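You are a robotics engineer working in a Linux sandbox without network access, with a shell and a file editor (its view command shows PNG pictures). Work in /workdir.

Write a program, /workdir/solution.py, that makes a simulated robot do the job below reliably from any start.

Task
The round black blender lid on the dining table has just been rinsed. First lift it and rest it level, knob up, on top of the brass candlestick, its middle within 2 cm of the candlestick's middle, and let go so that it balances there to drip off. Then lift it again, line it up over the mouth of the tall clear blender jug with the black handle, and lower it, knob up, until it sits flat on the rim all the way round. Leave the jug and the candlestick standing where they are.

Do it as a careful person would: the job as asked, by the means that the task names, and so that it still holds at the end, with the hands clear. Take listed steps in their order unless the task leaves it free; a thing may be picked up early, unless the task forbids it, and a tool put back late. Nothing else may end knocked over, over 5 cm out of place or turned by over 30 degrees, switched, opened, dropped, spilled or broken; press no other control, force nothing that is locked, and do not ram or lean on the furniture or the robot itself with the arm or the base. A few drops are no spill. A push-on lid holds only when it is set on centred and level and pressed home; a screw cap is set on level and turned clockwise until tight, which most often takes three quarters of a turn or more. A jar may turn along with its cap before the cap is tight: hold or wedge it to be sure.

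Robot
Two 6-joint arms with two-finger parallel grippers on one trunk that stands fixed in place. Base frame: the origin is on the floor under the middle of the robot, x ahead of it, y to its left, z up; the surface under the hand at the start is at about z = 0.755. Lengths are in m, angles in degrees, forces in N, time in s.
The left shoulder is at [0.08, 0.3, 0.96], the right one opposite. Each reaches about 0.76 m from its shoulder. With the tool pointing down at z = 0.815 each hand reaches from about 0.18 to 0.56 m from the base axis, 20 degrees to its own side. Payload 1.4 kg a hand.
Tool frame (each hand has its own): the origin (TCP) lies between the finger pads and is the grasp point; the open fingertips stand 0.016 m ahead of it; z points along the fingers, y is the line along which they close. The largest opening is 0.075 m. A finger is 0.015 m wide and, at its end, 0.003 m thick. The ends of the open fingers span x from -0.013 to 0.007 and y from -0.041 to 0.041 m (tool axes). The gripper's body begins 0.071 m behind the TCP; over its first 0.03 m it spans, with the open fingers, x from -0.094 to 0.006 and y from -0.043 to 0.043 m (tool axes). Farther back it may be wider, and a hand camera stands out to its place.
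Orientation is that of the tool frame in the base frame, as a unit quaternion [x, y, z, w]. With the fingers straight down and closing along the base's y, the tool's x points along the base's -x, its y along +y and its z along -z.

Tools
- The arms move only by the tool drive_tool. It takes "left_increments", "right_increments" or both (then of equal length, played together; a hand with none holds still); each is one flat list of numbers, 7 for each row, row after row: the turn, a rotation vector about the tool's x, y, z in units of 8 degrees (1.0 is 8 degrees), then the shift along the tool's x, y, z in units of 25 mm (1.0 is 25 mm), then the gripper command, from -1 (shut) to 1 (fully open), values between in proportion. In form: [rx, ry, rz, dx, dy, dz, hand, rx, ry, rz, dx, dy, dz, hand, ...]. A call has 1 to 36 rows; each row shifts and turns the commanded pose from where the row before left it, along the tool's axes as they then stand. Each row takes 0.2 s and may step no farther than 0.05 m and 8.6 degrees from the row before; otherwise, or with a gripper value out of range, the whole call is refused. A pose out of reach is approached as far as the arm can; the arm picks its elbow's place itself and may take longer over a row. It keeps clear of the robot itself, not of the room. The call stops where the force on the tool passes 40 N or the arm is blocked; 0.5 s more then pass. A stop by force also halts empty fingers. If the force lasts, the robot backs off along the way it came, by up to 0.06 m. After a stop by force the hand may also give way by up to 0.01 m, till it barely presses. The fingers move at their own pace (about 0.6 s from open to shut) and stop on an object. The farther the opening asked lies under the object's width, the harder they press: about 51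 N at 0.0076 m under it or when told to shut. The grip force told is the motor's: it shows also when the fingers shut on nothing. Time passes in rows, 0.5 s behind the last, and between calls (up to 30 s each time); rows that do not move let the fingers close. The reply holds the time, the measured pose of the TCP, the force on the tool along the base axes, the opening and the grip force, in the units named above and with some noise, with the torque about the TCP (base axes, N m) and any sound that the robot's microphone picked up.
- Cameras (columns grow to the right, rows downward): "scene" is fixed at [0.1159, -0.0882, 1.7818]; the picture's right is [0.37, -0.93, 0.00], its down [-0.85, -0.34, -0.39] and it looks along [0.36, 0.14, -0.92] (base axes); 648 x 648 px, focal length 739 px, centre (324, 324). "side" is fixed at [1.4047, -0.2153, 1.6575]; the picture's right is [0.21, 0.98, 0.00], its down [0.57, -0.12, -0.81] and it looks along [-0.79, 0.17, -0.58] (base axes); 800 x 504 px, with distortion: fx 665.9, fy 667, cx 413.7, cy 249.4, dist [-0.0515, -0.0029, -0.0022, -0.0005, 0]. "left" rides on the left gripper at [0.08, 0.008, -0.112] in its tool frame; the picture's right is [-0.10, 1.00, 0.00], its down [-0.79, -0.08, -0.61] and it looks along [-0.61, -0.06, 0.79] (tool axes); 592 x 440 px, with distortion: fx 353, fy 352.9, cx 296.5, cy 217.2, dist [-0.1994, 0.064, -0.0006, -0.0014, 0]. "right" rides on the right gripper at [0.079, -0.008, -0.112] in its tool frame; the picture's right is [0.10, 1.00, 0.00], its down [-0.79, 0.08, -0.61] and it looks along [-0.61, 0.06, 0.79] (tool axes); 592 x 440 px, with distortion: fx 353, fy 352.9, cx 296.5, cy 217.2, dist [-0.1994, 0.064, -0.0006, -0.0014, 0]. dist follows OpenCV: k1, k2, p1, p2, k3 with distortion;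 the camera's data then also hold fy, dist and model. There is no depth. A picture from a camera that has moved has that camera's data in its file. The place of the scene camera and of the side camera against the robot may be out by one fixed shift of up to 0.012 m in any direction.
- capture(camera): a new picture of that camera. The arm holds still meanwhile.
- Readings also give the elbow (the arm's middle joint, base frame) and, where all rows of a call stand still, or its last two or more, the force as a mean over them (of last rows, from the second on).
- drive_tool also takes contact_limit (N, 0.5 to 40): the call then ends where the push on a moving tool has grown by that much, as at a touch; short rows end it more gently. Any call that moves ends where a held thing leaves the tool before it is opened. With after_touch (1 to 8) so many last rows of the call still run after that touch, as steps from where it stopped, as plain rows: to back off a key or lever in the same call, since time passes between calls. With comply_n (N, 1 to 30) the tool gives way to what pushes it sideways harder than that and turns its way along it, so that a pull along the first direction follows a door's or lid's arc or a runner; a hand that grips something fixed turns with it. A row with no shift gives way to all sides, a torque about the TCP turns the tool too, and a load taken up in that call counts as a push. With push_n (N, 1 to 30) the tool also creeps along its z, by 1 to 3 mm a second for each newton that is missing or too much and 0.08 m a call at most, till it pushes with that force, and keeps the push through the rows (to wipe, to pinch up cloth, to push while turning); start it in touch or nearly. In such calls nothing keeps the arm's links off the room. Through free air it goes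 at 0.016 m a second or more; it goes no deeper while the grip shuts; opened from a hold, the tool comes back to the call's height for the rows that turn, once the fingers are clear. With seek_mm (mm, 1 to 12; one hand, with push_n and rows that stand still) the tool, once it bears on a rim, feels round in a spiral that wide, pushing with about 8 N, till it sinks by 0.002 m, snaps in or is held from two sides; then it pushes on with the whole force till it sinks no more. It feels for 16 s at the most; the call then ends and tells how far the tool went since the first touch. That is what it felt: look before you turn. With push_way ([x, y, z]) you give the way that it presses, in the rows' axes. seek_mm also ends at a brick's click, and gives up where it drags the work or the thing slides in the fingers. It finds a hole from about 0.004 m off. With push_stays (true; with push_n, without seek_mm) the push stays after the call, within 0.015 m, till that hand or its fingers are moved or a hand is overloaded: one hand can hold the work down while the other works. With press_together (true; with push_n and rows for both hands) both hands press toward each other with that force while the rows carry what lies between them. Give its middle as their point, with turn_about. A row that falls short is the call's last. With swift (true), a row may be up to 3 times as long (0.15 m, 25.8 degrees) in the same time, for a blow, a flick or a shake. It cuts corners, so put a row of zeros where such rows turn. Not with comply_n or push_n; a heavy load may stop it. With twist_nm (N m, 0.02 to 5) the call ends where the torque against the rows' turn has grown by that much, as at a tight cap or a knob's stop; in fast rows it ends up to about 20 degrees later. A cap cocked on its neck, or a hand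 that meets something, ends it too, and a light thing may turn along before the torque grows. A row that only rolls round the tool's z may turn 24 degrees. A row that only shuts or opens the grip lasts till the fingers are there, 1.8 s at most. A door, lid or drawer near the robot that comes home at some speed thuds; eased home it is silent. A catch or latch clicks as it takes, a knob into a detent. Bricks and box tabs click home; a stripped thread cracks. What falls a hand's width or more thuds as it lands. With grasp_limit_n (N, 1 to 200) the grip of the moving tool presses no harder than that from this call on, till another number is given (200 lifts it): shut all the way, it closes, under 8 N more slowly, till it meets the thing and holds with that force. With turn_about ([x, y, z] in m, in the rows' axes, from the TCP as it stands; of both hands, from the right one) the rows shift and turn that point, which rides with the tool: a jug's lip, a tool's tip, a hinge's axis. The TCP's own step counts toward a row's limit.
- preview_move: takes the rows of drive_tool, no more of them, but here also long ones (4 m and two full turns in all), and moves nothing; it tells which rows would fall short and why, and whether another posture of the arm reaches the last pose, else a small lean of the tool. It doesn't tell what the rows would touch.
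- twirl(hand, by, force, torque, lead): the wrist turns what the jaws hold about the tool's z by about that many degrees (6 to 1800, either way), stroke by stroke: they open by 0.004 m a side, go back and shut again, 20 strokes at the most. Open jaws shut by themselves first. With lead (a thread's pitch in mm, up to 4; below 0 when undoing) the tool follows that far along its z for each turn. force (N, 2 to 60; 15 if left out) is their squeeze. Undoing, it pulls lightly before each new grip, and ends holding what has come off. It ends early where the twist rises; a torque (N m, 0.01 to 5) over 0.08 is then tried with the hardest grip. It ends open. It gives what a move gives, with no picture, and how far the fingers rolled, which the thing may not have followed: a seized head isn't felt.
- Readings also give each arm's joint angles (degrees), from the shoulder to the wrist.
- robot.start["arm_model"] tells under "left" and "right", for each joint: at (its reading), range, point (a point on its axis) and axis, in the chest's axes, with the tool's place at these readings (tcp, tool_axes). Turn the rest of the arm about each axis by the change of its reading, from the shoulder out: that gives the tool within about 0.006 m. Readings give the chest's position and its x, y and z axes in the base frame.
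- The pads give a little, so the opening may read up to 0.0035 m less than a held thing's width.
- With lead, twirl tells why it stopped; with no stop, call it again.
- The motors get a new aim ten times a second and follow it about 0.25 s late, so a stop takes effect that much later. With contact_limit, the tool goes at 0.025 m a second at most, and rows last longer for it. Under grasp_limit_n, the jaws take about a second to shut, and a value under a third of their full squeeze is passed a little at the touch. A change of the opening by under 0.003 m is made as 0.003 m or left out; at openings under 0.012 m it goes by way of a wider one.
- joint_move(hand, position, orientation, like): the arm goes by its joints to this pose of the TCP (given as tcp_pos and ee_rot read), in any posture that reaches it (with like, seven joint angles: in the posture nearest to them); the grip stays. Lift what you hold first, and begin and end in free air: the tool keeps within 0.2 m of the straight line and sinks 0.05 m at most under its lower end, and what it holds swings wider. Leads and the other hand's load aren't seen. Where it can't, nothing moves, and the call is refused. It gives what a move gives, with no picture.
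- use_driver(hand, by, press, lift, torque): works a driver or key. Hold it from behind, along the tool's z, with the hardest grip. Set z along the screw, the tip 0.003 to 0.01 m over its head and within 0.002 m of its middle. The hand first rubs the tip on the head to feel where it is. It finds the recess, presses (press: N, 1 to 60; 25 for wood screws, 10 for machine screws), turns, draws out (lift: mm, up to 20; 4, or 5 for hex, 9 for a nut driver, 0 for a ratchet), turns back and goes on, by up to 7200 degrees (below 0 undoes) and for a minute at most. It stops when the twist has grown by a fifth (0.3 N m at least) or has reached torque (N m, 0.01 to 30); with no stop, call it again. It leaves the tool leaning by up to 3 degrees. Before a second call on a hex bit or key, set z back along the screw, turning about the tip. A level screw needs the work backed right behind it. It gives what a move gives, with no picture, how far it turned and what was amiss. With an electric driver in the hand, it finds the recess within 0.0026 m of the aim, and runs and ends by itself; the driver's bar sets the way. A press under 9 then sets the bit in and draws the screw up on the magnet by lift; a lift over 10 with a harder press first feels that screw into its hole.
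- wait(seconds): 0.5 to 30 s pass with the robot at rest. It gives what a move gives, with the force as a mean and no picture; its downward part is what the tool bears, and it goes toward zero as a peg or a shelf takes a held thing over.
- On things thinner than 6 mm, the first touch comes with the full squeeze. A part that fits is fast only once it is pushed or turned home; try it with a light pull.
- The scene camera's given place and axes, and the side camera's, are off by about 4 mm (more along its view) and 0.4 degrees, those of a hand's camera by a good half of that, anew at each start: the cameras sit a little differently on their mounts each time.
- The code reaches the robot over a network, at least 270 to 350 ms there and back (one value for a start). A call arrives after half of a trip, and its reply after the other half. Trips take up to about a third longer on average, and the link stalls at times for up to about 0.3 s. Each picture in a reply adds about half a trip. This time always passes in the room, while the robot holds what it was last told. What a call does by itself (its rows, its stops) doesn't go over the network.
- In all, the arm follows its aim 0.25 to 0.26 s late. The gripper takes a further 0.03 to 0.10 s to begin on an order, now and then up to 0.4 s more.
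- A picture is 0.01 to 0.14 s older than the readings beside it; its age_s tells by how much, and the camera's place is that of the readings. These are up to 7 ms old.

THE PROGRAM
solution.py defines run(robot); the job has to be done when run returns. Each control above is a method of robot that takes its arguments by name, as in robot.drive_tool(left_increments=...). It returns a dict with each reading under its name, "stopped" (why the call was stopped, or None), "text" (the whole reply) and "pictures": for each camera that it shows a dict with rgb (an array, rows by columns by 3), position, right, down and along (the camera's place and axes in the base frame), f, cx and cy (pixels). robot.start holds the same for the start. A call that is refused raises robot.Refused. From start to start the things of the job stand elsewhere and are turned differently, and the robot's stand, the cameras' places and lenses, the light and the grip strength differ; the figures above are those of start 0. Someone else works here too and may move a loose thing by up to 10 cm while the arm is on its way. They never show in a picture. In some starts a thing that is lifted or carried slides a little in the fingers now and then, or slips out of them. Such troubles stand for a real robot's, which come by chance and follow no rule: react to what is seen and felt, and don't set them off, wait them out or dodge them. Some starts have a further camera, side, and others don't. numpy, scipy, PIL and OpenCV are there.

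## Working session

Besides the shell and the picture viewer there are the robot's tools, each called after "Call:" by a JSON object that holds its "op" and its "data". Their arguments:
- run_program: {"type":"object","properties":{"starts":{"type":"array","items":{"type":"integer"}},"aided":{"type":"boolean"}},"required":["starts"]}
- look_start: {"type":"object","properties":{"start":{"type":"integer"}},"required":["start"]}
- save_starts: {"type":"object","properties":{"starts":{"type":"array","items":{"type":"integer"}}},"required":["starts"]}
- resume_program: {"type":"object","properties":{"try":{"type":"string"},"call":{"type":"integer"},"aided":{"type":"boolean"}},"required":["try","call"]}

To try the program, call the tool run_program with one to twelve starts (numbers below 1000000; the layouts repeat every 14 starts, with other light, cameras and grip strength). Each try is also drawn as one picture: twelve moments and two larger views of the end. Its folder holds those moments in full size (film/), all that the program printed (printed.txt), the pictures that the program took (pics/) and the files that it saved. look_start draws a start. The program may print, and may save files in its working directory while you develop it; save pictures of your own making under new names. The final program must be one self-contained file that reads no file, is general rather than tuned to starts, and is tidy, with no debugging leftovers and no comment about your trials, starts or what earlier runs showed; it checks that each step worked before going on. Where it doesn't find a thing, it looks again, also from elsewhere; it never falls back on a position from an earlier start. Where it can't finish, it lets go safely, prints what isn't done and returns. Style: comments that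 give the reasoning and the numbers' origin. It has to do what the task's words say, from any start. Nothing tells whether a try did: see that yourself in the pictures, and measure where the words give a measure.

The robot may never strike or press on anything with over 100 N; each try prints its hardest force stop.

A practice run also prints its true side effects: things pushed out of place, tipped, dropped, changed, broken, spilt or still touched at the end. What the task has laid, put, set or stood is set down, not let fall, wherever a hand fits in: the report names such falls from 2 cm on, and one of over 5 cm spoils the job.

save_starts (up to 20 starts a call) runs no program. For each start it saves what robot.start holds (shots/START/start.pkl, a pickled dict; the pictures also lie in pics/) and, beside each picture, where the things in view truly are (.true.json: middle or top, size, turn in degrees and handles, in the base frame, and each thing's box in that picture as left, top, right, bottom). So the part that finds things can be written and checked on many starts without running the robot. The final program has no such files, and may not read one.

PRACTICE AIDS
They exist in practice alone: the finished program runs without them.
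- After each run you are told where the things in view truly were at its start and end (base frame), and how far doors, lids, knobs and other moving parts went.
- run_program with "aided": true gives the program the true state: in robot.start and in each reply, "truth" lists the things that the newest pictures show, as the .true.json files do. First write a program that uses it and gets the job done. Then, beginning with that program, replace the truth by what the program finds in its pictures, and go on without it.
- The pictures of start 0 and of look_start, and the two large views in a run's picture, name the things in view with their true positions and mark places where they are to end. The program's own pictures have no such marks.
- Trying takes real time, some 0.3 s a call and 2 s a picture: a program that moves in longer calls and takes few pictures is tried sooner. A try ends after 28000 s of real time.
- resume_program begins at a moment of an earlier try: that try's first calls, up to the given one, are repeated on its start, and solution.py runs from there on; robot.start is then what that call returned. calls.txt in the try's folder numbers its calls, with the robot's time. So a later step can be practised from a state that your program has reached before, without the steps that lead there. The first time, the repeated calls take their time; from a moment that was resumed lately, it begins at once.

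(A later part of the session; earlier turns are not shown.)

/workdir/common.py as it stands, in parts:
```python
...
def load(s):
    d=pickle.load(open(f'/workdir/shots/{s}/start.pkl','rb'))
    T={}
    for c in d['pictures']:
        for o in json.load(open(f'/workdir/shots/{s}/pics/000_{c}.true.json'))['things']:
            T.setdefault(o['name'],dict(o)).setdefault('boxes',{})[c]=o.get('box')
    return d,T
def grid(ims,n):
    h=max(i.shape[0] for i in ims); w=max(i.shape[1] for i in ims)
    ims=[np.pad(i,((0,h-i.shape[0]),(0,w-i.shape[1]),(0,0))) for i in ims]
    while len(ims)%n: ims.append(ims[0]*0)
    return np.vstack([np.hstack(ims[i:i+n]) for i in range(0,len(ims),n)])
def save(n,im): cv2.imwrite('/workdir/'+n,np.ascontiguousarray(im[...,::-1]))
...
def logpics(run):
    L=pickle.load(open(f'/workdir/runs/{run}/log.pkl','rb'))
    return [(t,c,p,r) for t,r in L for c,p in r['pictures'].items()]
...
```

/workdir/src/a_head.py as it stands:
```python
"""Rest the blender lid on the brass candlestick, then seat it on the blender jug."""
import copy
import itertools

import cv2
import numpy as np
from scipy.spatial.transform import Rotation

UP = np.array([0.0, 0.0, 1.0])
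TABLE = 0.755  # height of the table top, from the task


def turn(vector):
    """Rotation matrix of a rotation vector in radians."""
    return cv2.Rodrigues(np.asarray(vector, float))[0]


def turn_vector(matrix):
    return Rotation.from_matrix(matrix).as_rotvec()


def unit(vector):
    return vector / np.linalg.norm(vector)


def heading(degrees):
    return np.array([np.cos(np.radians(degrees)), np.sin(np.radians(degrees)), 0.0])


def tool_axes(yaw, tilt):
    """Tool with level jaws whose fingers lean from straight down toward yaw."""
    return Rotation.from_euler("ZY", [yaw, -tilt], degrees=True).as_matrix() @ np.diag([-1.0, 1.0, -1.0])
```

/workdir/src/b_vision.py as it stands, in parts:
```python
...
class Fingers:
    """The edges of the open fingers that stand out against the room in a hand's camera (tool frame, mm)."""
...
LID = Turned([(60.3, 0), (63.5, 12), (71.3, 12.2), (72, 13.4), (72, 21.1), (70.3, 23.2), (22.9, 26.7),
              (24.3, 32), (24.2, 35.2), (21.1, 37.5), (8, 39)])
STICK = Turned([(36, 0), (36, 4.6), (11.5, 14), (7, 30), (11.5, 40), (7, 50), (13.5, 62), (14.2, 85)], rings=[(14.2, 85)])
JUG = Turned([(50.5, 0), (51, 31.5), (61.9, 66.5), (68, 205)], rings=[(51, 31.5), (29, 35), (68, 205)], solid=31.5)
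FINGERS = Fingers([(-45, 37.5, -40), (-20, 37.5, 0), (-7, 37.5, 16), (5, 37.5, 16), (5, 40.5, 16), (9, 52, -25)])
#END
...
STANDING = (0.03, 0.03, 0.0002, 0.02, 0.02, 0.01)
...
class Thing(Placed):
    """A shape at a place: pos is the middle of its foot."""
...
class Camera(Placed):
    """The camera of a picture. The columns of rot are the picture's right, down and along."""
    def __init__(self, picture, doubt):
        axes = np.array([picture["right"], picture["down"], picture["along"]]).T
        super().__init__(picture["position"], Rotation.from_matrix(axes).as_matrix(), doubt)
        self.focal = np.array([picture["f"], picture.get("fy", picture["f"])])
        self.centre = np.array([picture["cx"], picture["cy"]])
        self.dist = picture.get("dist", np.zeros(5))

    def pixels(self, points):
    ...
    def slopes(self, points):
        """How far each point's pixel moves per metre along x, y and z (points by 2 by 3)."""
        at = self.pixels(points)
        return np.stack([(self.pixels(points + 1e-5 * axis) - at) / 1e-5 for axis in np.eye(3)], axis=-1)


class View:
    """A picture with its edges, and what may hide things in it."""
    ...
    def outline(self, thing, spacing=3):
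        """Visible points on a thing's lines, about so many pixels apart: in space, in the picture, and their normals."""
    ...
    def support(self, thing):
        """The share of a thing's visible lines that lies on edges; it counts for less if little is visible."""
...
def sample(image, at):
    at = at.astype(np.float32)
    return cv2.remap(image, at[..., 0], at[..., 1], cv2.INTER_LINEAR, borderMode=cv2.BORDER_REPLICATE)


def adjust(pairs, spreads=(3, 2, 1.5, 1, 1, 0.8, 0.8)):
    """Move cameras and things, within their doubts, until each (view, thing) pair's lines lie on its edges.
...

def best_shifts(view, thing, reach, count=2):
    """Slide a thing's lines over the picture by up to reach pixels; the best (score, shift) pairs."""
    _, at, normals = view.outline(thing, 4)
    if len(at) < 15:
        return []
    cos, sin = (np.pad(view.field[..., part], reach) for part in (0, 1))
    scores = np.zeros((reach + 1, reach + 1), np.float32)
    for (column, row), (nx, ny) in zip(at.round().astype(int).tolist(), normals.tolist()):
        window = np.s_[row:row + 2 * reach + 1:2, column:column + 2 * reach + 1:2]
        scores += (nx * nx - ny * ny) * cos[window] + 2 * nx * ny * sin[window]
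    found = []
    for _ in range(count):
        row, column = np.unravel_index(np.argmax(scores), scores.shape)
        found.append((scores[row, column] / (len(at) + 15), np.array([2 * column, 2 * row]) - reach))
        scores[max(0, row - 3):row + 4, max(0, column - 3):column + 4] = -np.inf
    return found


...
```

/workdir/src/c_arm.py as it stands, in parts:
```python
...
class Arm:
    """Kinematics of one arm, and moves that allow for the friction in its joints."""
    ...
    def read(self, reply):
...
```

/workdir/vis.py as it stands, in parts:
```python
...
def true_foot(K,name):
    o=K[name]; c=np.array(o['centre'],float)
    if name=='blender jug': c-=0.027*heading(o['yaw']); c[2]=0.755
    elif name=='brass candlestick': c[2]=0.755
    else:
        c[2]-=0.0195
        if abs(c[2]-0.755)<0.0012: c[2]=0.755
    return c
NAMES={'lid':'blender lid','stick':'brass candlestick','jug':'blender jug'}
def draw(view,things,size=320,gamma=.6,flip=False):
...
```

```bash
cd /workdir && cat > v1.py <<'E'
from vis import *
import sys
run=sys.argv[1]
P=logpics(run)
print([(t,c) for t,c,p,r in P])
ims=[]
for t,c,p,r in P:
    if c=='scene' or c=='side': continue
    im=cv2.resize(p['rgb'],(296,220),interpolation=cv2.INTER_AREA)[::-1,::-1].copy()
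    cv2.putText(im,t.replace('capture ','')+' '+c,(3,14),0,.45,(255,255,0),1)
    ims.append(im)
save('m0.png',grid(ims,6))
E
python3 v1.py 007_start5; cat runs/007_start5/lines.txt | head -70
```

```text
[('start', 'scene'), ('start', 'right'), ('start', 'left'), ('start', 'side'), ('capture survey', 'scene'), ('capture pre', 'right'), ('capture over', 'right'), ('capture near', 'right'), ('capture down', 'right'), ('capture closed', 'right'), ('capture lifted', 'right'), ('capture stick hover', 'left'), ('capture stick hover', 'scene'), ('capture stick hover', 'right'), ('capture stick low', 'left'), ('capture stick low', 'scene'), ('capture stick low', 'right'), ('capture stick seated', 'left'), ('capture stick left', 'left'), ('capture stick left', 'scene'), ('capture stick left', 'right'), ('capture after stick', 'scene'), ('capture pre', 'left'), ('capture over', 'left'), ('capture near', 'left'), ('capture down', 'left'), ('capture closed', 'left'), ('capture lifted', 'left'), ('capture jug hover', 'right'), ('capture jug hover', 'scene'), ('capture jug hover', 'left'), ('capture jug low', 'right'), ('capture jug low', 'scene'), ('capture jug low', 'left'), ('capture jug seated', 'right'), ('capture jug left', 'right'), ('capture jug left', 'scene'), ('capture jug left', 'left'), ('capture after jug', 'scene')]
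1 3s travel left err [-1.3 -0.3 -0.4] [ 0.   0.1 -0.1] lid [ 0.481 -0.209  0.755] 0 w 0.0749
2 6s travel right err [-0.3 -0.7 -0.4] [-0.1  0.   0.3] lid [ 0.481 -0.209  0.755] 0 w 0.0749
3 6s tilt 38
4 9s travel right err [-0.9  1.8 -0.8] [ 0.   0.5 -0.4] lid [ 0.481 -0.209  0.755] 0 w 0.0749
6 12s step right err [-0.4 -1.3  1.8] [-0.  -0.4  0. ] lid [ 0.481 -0.209  0.755] 0 w 0.0749
8 14s step right err [ 0.4  1.8 -0.4] [0.2 0.1 0.2] lid [ 0.481 -0.209  0.755] 0 w 0.0749
10 15s step right err [ 0.2 -1.5  1. ] [-0.  -0.  -0.2] lid [ 0.481 -0.209  0.755] 0 w 0.0749
14 20s lift right err [-3.3 -2.5 -5.6] [-0.3  1.2 -0.1] lid [ 0.478 -0.214  0.778] 1 w 0.05
16 24s travel right err [ 0.1 -0.3  3.7] [ 0.6 -0.1 -0.2] lid [0.46  0.065 0.872] 1 w 0.05
17 28s post 33 left err [-1.2 -0.5 -2.1] [0.1 0.4 0.2] lid [0.46  0.066 0.872] 1 w 0.0749
17 28s post [0.3394 0.169  0.9398] [ 20. -19. 139.  18.  76. -15.]
21 31s lower right err [0.3 0.  1.2] [ 0.  -0.3  0.1] lid [0.46  0.067 0.856] 2 w 0.0497
22 32s lower right err [-0.9 -0.4 -1.8] [-0.5  0.3 -0.2] lid [0.458 0.067 0.844] 2 w 0.0497
26 34s seat right err [1.9 1.8 2.8] [ 0.5 -0.6  0.1] lid [0.461 0.071 0.84 ] 1 w 0.0497
28 37s open right err [0. 0. 0.] [0. 0. 0.] lid [0.461 0.071 0.84 ] 0 w 0.0749
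29 38s leave right err [ 2.9  2.3 -1.5] [ 0.5 -0.3  0.2] lid [0.461 0.071 0.84 ] 0 w 0.0749
30 41s leave right err [-0.1  0.6  1.3] [ 0.1 -0.1  0. ] lid [0.461 0.071 0.84 ] 0 w 0.0749
34 47s travel left err [1.3 0.1 0.7] [-0.2 -0.5 -0.4] lid [0.461 0.071 0.84 ] 0 w 0.0749
35 51s travel right err [-1.7 -0.5  0.2] [-0.4  0.  -0.3] lid [0.461 0.071 0.84 ] 0 w 0.0749
36 51s tilt 56
37 55s travel left err [-0.1  1.3  0.1] [0.2 0.2 0.5] lid [0.461 0.071 0.84 ] 0 w 0.0749
39 58s step left err [ 1.3 -1.2  1.2] [-0.2 -0.6  0.2] lid [0.461 0.071 0.84 ] 0 w 0.0749
41 59s step left err [-1.   0.4 -0.7] [ 0.1  0.2 -0. ] lid [0.461 0.071 0.84 ] 0 w 0.0749
43 61s step left err [ 2.8 -1.2  4.1] [-0.3 -0.5 -0. ] lid [0.462 0.071 0.84 ] 3 w 0.0749
47 66s lift left err [-2.4  1.3 -7.1] [ 0.6  1.1 -0.1] lid [0.458 0.072 0.862] 3 w 0.0508
49 69s travel left err [-2.6 -0.5  3.9] [-0.1  0.1 -0.2] lid [0.63  0.034 0.993] 3 w 0.0508
50 75s post 48 right err [-0.8  0.5  2.7] [ 0.3 -0.1  0. ] lid [0.63  0.034 0.993] 3 w 0.0749
50 75s post [ 0.5304 -0.1426  1.0141] [ 13.  34.  56.  62.  63. -41.]
54 78s lower left err [ -0.4   0.1 -12.6] [ 0.4  0.9 -0.2] lid [0.631 0.038 0.962] 4 w 0.0508
55 79s lower left err [-0.3 -0.7 -1.2] [ 0.1  0.2 -0. ] lid [0.633 0.038 0.964] 3 w 0.0508
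59 82s seat left err [ 2.2 -0.1  5.7] [-0.2 -0.6  0.2] lid [0.635 0.038 0.95 ] 3 w 0.0508
61 84s open left err [0. 0. 0.] [0. 0. 0.] lid [0.634 0.037 0.948] 0 w 0.0749
62 86s leave left err [ 3.4 -1.  17.8] [-1.  -2.3  0.1] lid [0.634 0.037 0.948] 0 w 0.0749
63 88s leave left err [-1.1  1.8 -5.7] [0.4 0.7 0.2] lid [0.634 0.037 0.948] 0 w 0.0749
67 94s travel right err [1.5 0.5 0.1] [-0.  -0.   0.1] lid [0.634 0.037 0.948] 0 w 0.0749
68 98s travel left err [ 1.3 -0.3  2.5] [-0.1 -0.6  0.1] lid [0.634 0.037 0.948] 0 w 0.0749
```

View /workdir/m0.png

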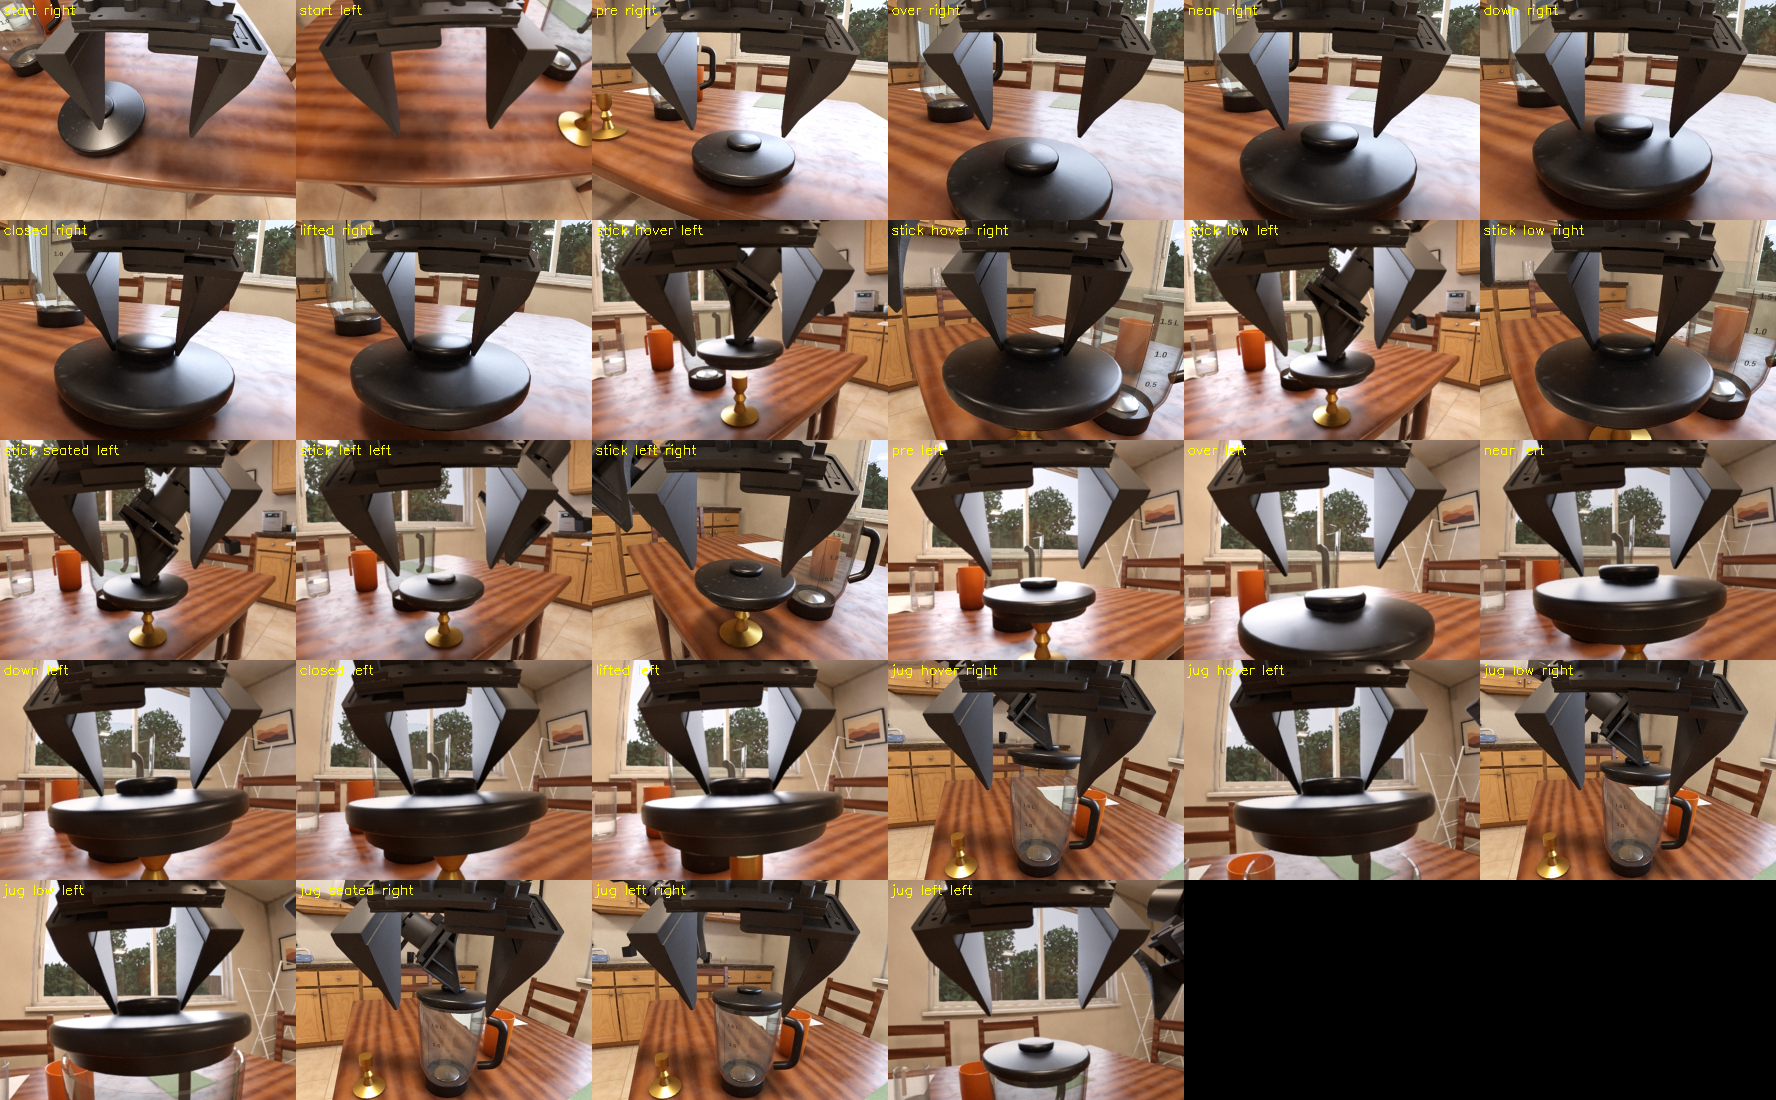

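```bash
cd /workdir && cat > v2.py <<'E'
from vis import *
RUNS=['006_start0','007_start1','007_start2','006_start3','006_start4']+['007_start%d'%i for i in range(5,14)]
ims=[]
for run in RUNS:
    for t,c,p,r in logpics(run):
        if t=='capture survey':
            im=p['rgb']; s=460/max(im.shape[:2]); im=cv2.resize(im,None,fx=s,fy=s,interpolation=cv2.INTER_AREA)
            cv2.putText(im,run,(3,14),0,.45,(255,255,0),1); ims.append(im); print(run,p['rgb'].shape,np.round(p['position'],2),p['f'])
save('m0.png',grid(ims,4))
E
python3 v2.py
```

```text
006_start0 (648, 648, 3) [ 0.12 -0.09  1.78] 738.7
007_start1 (648, 648, 3) [0.26 0.07 1.8 ] 749.5
007_start2 (648, 648, 3) [ 0.28 -0.16  1.76] 688.6
006_start3 (648, 648, 3) [0.3  0.07 1.78] 755.3
006_start4 (648, 648, 3) [ 0.19 -0.06  2.09] 890.2
007_start5 (648, 648, 3) [ 0.21 -0.01  2.14] 890.2
007_start6 (648, 648, 3) [0.21 0.12 1.81] 810.2
007_start7 (648, 648, 3) [0.34 0.   1.82] 770.2
007_start8 (648, 648, 3) [0.25 0.17 1.82] 841.5
007_start9 (648, 648, 3) [ 0.52 -0.26  1.77] 686.6
007_start10 (648, 648, 3) [0.37 0.11 1.76] 581.4
007_start11 (648, 648, 3) [ 0.38 -0.24  1.79] 714.3
007_start12 (648, 648, 3) [0.77 0.14 1.76] 890.2
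007_start13 (648, 648, 3) [ 0.16 -0.05  1.74] 744.5
```

View /workdir/m0.png

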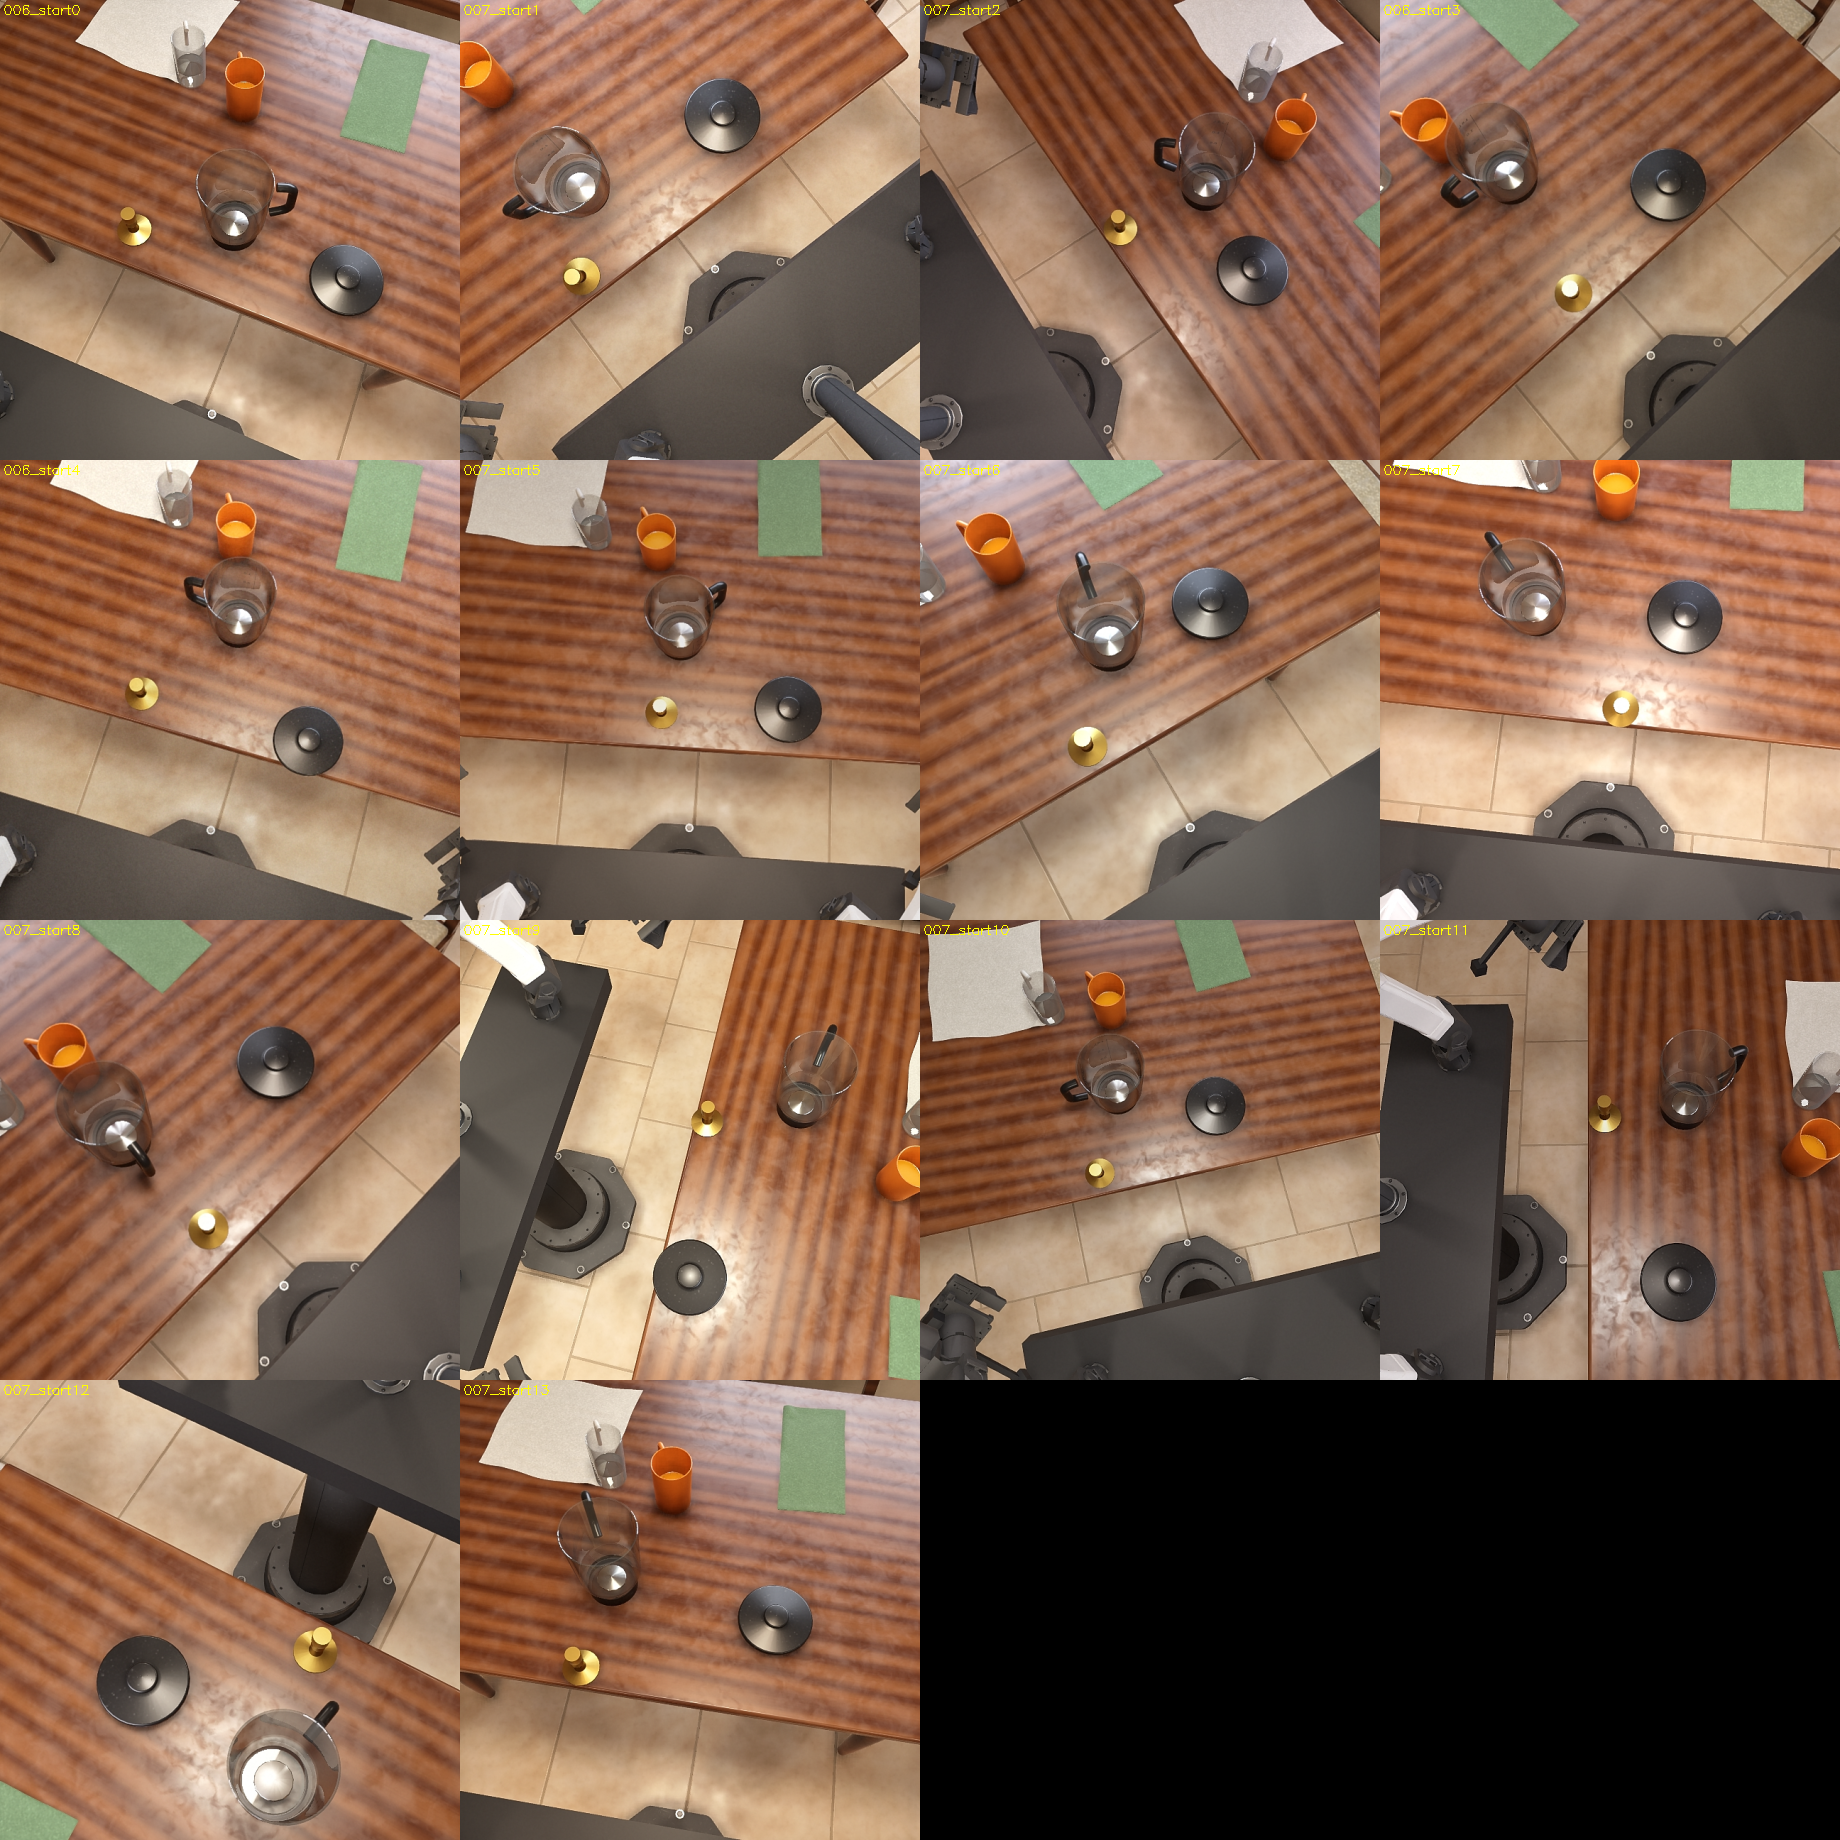

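```bash
cd /workdir && python3 - <<'E'
s=open('src/b_vision.py').read()
s=s.replace("FINGERS = Fingers([(-45, 37.5, -40), (-20, 37.5, 0), (-7, 37.5, 16), (5, 37.5, 16), (5, 40.5, 16), (9, 52, -25)])",
"FINGERS = Fingers([(-37.7, 37.5, -31.3), (-17.4, 37.5, 1.2), (-5.1, 37.5, 15), (5.1, 37.5, 15.3), (6.2, 39.8, 14.9),\n                   (7.5, 43.7, -13.7), (9.2, 46.9, -26.3)])")
i=s.index('def best_shifts')
s=s[:i]+'''def slide(view, thing, axes, reach):
    """Slide a thing along two axes by up to reach; gives the best fit of its lines to the edges, and the shift."""
    points, at, normals = view.outline(thing, 5)
    if len(points) < 12:
        return 0.0, np.zeros(3)
    step = 2 * np.linalg.norm(thing.pos - view.camera.pos) / view.camera.focal[0]  # two pixels
    line = step * np.arange(-int(reach / step) - 1, int(reach / step) + 2)
    shifts = np.stack(np.meshgrid(line, line), axis=-1).reshape(-1, 2) @ axes
    field = sample(view.field, at[:, None] + shifts @ view.camera.slopes(points).transpose(0, 2, 1))
    nx, ny = normals.T
    scores = (nx * nx - ny * ny) @ field[..., 0] + 2 * nx * ny @ field[..., 1]
    return scores.max() / (len(points) + 10), shifts[scores.argmax()]


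def match(view, guesses, reach, tries=5):
    """Slide each guess into place and refine the best ones, with the camera held still.

    Returns (support, thing) pairs, best first.
    """
    camera = view.camera
    still = copy.copy(view)
    still.camera = copy.copy(camera)
    still.camera.guess, still.camera.doubt = (camera.pos, camera.rot), np.full(6, 1e-7)
    slid = []
    for guess in guesses:
        # What stands on something slides along the table, anything else across the line of sight.
        across = np.linalg.svd([UP if guess.doubt[2] < 0.001 else guess.pos - camera.pos])[2][1:]
        score, shift = slide(view, guess, across, reach)
        thing = copy.copy(guess)
        thing.pos = guess.pos + shift
        thing.guess = thing.pos, thing.rot
        slid.append((score, thing))
    found = []
    for _, thing in sorted(slid, key=lambda entry: -entry[0])[:tries]:
        adjust([(still, thing)])
        found.append((view.support(thing), thing))
    return sorted(found, key=lambda entry: -entry[0])
'''
open('src/b_vision.py','w').write(s)
E
cat > data.py <<'E'
from vis import *
RUNS=['006_start0','007_start1','007_start2','006_start3','006_start4']+['007_start%d'%i for i in range(5,14)]
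class FakeRobot:
    def __init__(s,start): s.start=start
def arms_of(run):
    L=pickle.load(open(f'/workdir/runs/{run}/log.pkl','rb'))
    return {h:Arm(FakeRobot(L[0][1]),h) for h in ('left','right')},L
E
cat > t2.py <<'E'
from data import *
SH={'lid':LID,'stick':STICK,'jug':JUG}
ims=[]
for run in RUNS:
    for t,c,p,r in logpics(run):
        if t!='capture survey': continue
        t0=time.time()
        view=View(p,Camera(p,(.008,.008,.01,.4,.4,.4)))
        out=[]
        for n,sh in SH.items():
            G=[Thing(sh,(x,y,TABLE),STANDING) for x in np.arange(.38,.8,.1) for y in np.arange(-.45,.46,.1)]
            F=match(view,G,0.052)
            tr=true_foot(r['known'],NAMES[n])
            other=[s for s,t in F if np.linalg.norm(t.pos-tr)>.03]
            out.append('%s %.2f %s alt %.2f'%(n,F[0][0],((F[0][1].pos-tr)*1000)[:2].round(1),max(other+[0])))
            ims.append(draw(view,[F[0][1]],200))
        print(run,' | '.join(out),'%.1fs'%(time.time()-t0))
save('m0.png',grid(ims,9))
E
python3 t2.py
```

```text
006_start0 lid 0.65 [-8.6  7.1] alt 0.22 | stick 0.62 [-9.3 11.6] alt 0.22 | jug 0.57 [-10.6   7.3] alt 0.21 0.8s
007_start1 lid 0.66 [ 7. -3.] alt 0.27 | stick 0.69 [6.8 4.6] alt 0.25 | jug 0.53 [6.4 4.2] alt 0.21 0.7s
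007_start2 lid 0.61 [-8.3  1.5] alt 0.26 | stick 0.61 [-10.8   1.6] alt 0.18 | jug 0.51 [-13.4   3.1] alt 0.19 0.7s
006_start3 lid 0.62 [-15.6  -1.8] alt 0.27 | stick 0.71 [-16.8   3. ] alt 0.21 | jug 0.52 [-17.5   5. ] alt 0.26 0.8s
006_start4 lid 0.58 [-8.9  9.8] alt 0.24 | stick 0.64 [-7.3  9.6] alt 0.14 | jug 0.56 [-9.  10.4] alt 0.18 0.7s
007_start5 lid 0.58 [3.6 1.2] alt 0.25 | stick 0.65 [5.8 0.1] alt 0.24 | jug 0.58 [ 5.1 -1.6] alt 0.23 0.7s
007_start6 lid 0.63 [ -3.7 -10.4] alt 0.29 | stick 0.60 [-7.4 -3.1] alt 0.21 | jug 0.49 [-5.2 -4.2] alt 0.18 0.8s
007_start7 lid 0.64 [-3.1 -3.5] alt 0.22 | stick 0.68 [-1.6 -4.9] alt 0.19 | jug 0.59 [-1.7 -5.2] alt 0.23 0.8s
007_start8 lid 0.57 [-3.9  0.5] alt 0.28 | stick 0.64 [-6.4  2.9] alt 0.37 | jug 0.53 [-10.2   4. ] alt 0.21 0.8s
007_start9 lid 0.68 [7.2 2. ] alt 0.27 | stick 0.58 [9.6 4.6] alt 0.21 | jug 0.51 [11.8  4.6] alt 0.21 0.7s
007_start10 lid 0.65 [-0.1  1.3] alt 0.25 | stick 0.68 [2.7 0.1] alt 0.27 | jug 0.59 [-0.9  1.5] alt 0.22 0.7s
007_start11 lid 0.68 [8.8 5.8] alt 0.27 | stick 0.61 [6.  8.6] alt 0.31 | jug 0.44 [9.4 8.9] alt 0.22 0.8s
007_start12 lid 0.54 [-5.2 -0.5] alt 0.29 | stick 0.63 [-6.5 -0.9] alt 0.20 | jug 0.55 [-7.4  0.8] alt 0.26 1.1s
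007_start13 lid 0.64 [14.2  0.1] alt 0.23 | stick 0.63 [10.6  2.6] alt 0.20 | jug 0.47 [11.9  4.4] alt 0.19 0.9s
```

View /workdir/m0.png

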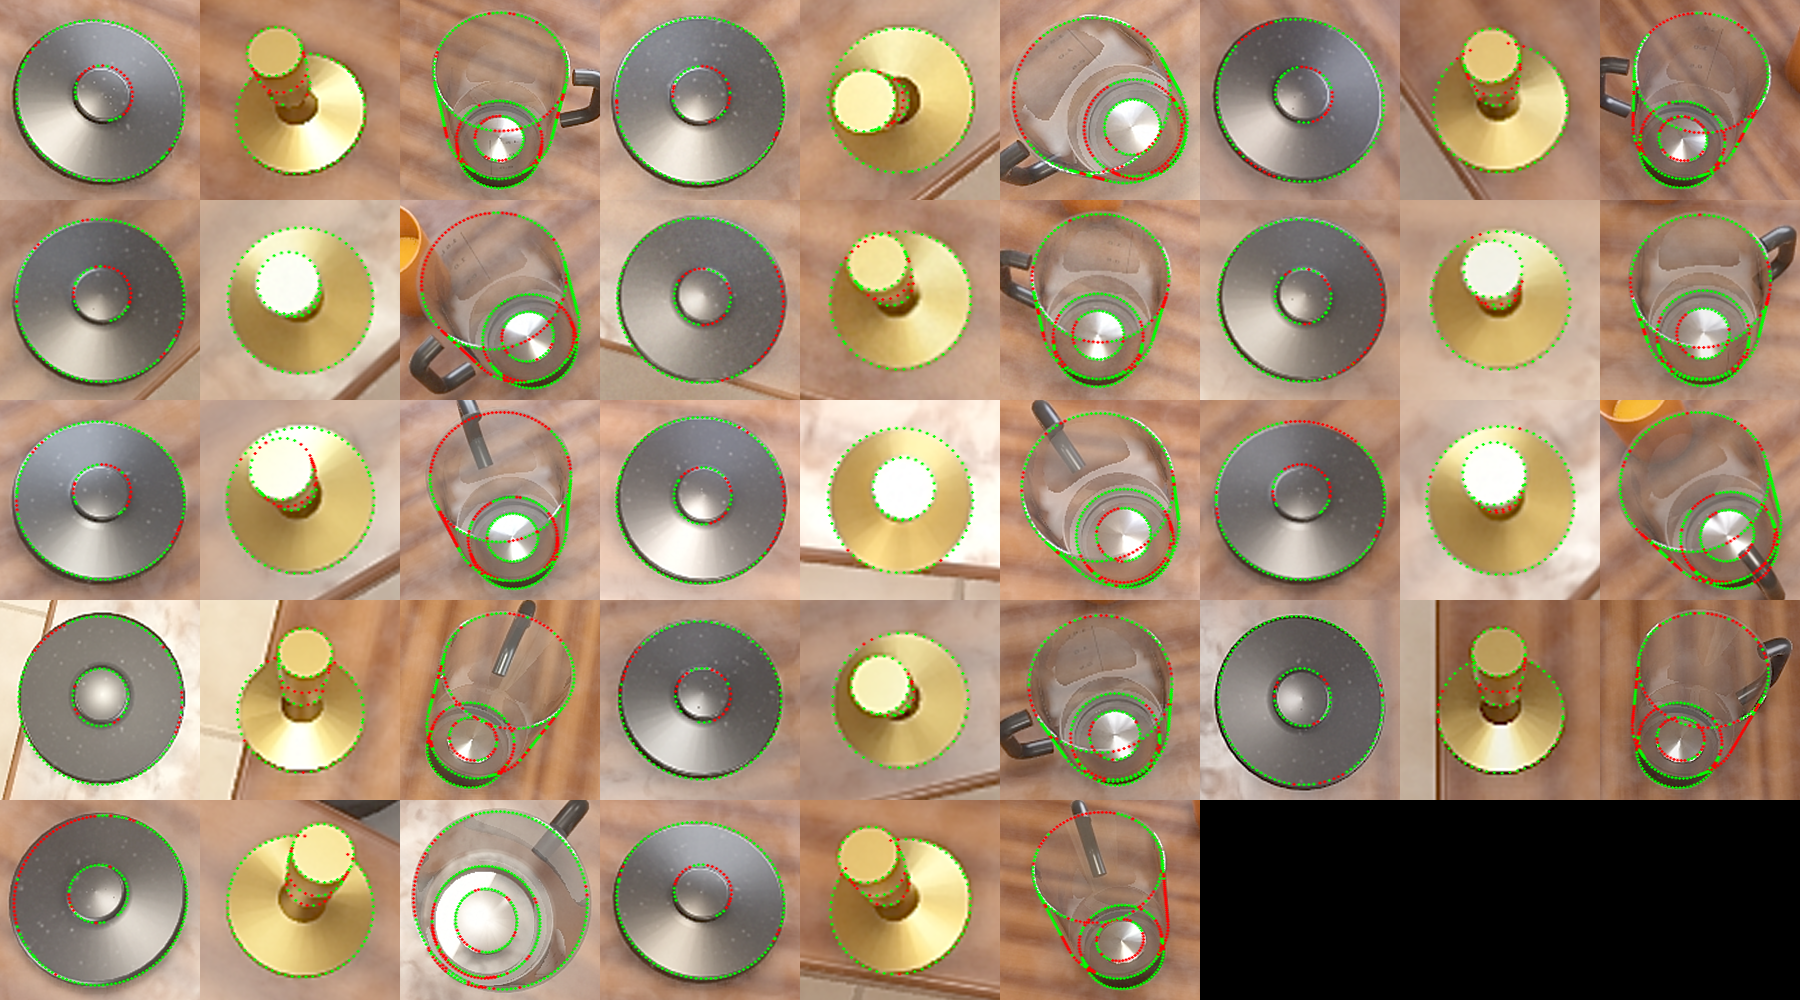

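```bash
cd /workdir && cat > t3.py <<'E'
from data import *
HULL=np.array([(-5.1,37.5,15.5),(5.1,37.5,15.5),(6.2,40,15.5),(9.2,47,-26),(11,56,-50),(11,37.5,-50),(-20,37.5,1.2),(-60,37.5,-62),(-20,66,-55)])/1000
ims=[];creep=[]
for run in RUNS[:14]:
    arms,L=arms_of(run); st=L[0][1]; M={}
    for h,a in arms.items():
        p=st['pictures'][h]; cam=Camera(p,[.002]*3+[.25]*3); nom=(cam.rot.T@(a.pos-cam.pos),cam.rot.T@a.rot)
        v=View(p,cam); f=Thing(FINGERS,a.pos,[1e-7]*6,a.rot); adjust([(v,f)],(6,4,3,2,1.5,1,1))
        M[h]=(cam.rot.T@(a.pos-cam.pos),cam.rot.T@a.rot,nom)
        print(run,h,'%.2f'%v.support(f),(M[h][0]-nom[0])*1000)
    for t,c,p,r in logpics(run):
        if c in arms and t!='start':
            a=arms[c]; a.read(r['state']); cam=Camera(p,[1]*6); nom=M[c][2]
            creep.append((cam.pos+cam.rot@nom[0]-a.pos)*1000)
            if run in RUNS[:2] and t in('capture near','capture closed','capture jug hover'):
                pos,rot=cam.pos+cam.rot@M[c][0],cam.rot@M[c][1]
                im=(255*(p['rgb']/255)**.6).astype(np.uint8)
                for side in (-1,1):
                    P=(HULL+[0,(a.width-.075)/2,0])*[1,side,1]
                    cv2.polylines(im,[cv2.convexHull(cam.pixels(pos+P@rot.T).round().astype(np.int32))],True,(0,255,0))
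                ims.append(im[::-1,::-1])
creep=np.array(creep); print(creep.mean(0),creep.std(0),np.abs(creep).max(0))
save('m0.png',grid(ims,3))
E
python3 t3.py
```

```text
006_start0 left 0.84 [ 1.41 -1.56 -1.66]
006_start0 right 0.81 [-0.64  1.52 -2.26]
007_start1 left 0.82 [-0.73 -1.57  0.87]
007_start1 right 0.88 [-1.09  2.09  3.73]
007_start2 left 0.88 [ 0.7  -3.08 -4.34]
007_start2 right 0.86 [1.99 0.28 4.08]
006_start3 left 0.85 [ 3.07 -1.81  2.6 ]
006_start3 right 0.76 [0.39 0.68 2.31]
006_start4 left 0.84 [ 1.24 -1.79 -2.91]
006_start4 right 0.87 [-0.75  2.03  0.47]
007_start5 left 0.84 [ 0.61  1.23 -1.92]
007_start5 right 0.79 [1.85 0.86 1.61]
007_start6 left 0.85 [ 0.38  0.53 -4.29]
007_start6 right 0.76 [ 0.6  -0.26  5.72]
007_start7 left 0.81 [-1.13 -1.18  1.65]
007_start7 right 0.87 [ 0.7  -1.21 -2.93]
007_start8 left 0.85 [-0.56 -0.64 -0.43]
007_start8 right 0.74 [1.1  0.71 2.36]
007_start9 left 0.83 [ 1.14 -0.99 -2.37]
007_start9 right 0.84 [ 1.44  2.74 -3.85]
007_start10 left 0.79 [-0.82  1.57 -2.54]
007_start10 right 0.88 [-1.62 -1.19 -4.04]
007_start11 left 0.77 [ 1.78  0.62 -4.65]
007_start11 right 0.80 [-0.34 -0.45  0.66]
007_start12 left 0.82 [ 0.05 -2.03 -3.59]
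007_start12 right 0.88 [2.87 2.02 1.3 ]
007_start13 left 0.79 [ 2.16  1.05 -1.89]
007_start13 right 0.84 [-0.97  0.71  1.88]
[ 0.18 -0.01 -0.14] [1.03 0.56 0.76] [2.34 1.82 3.75]
```

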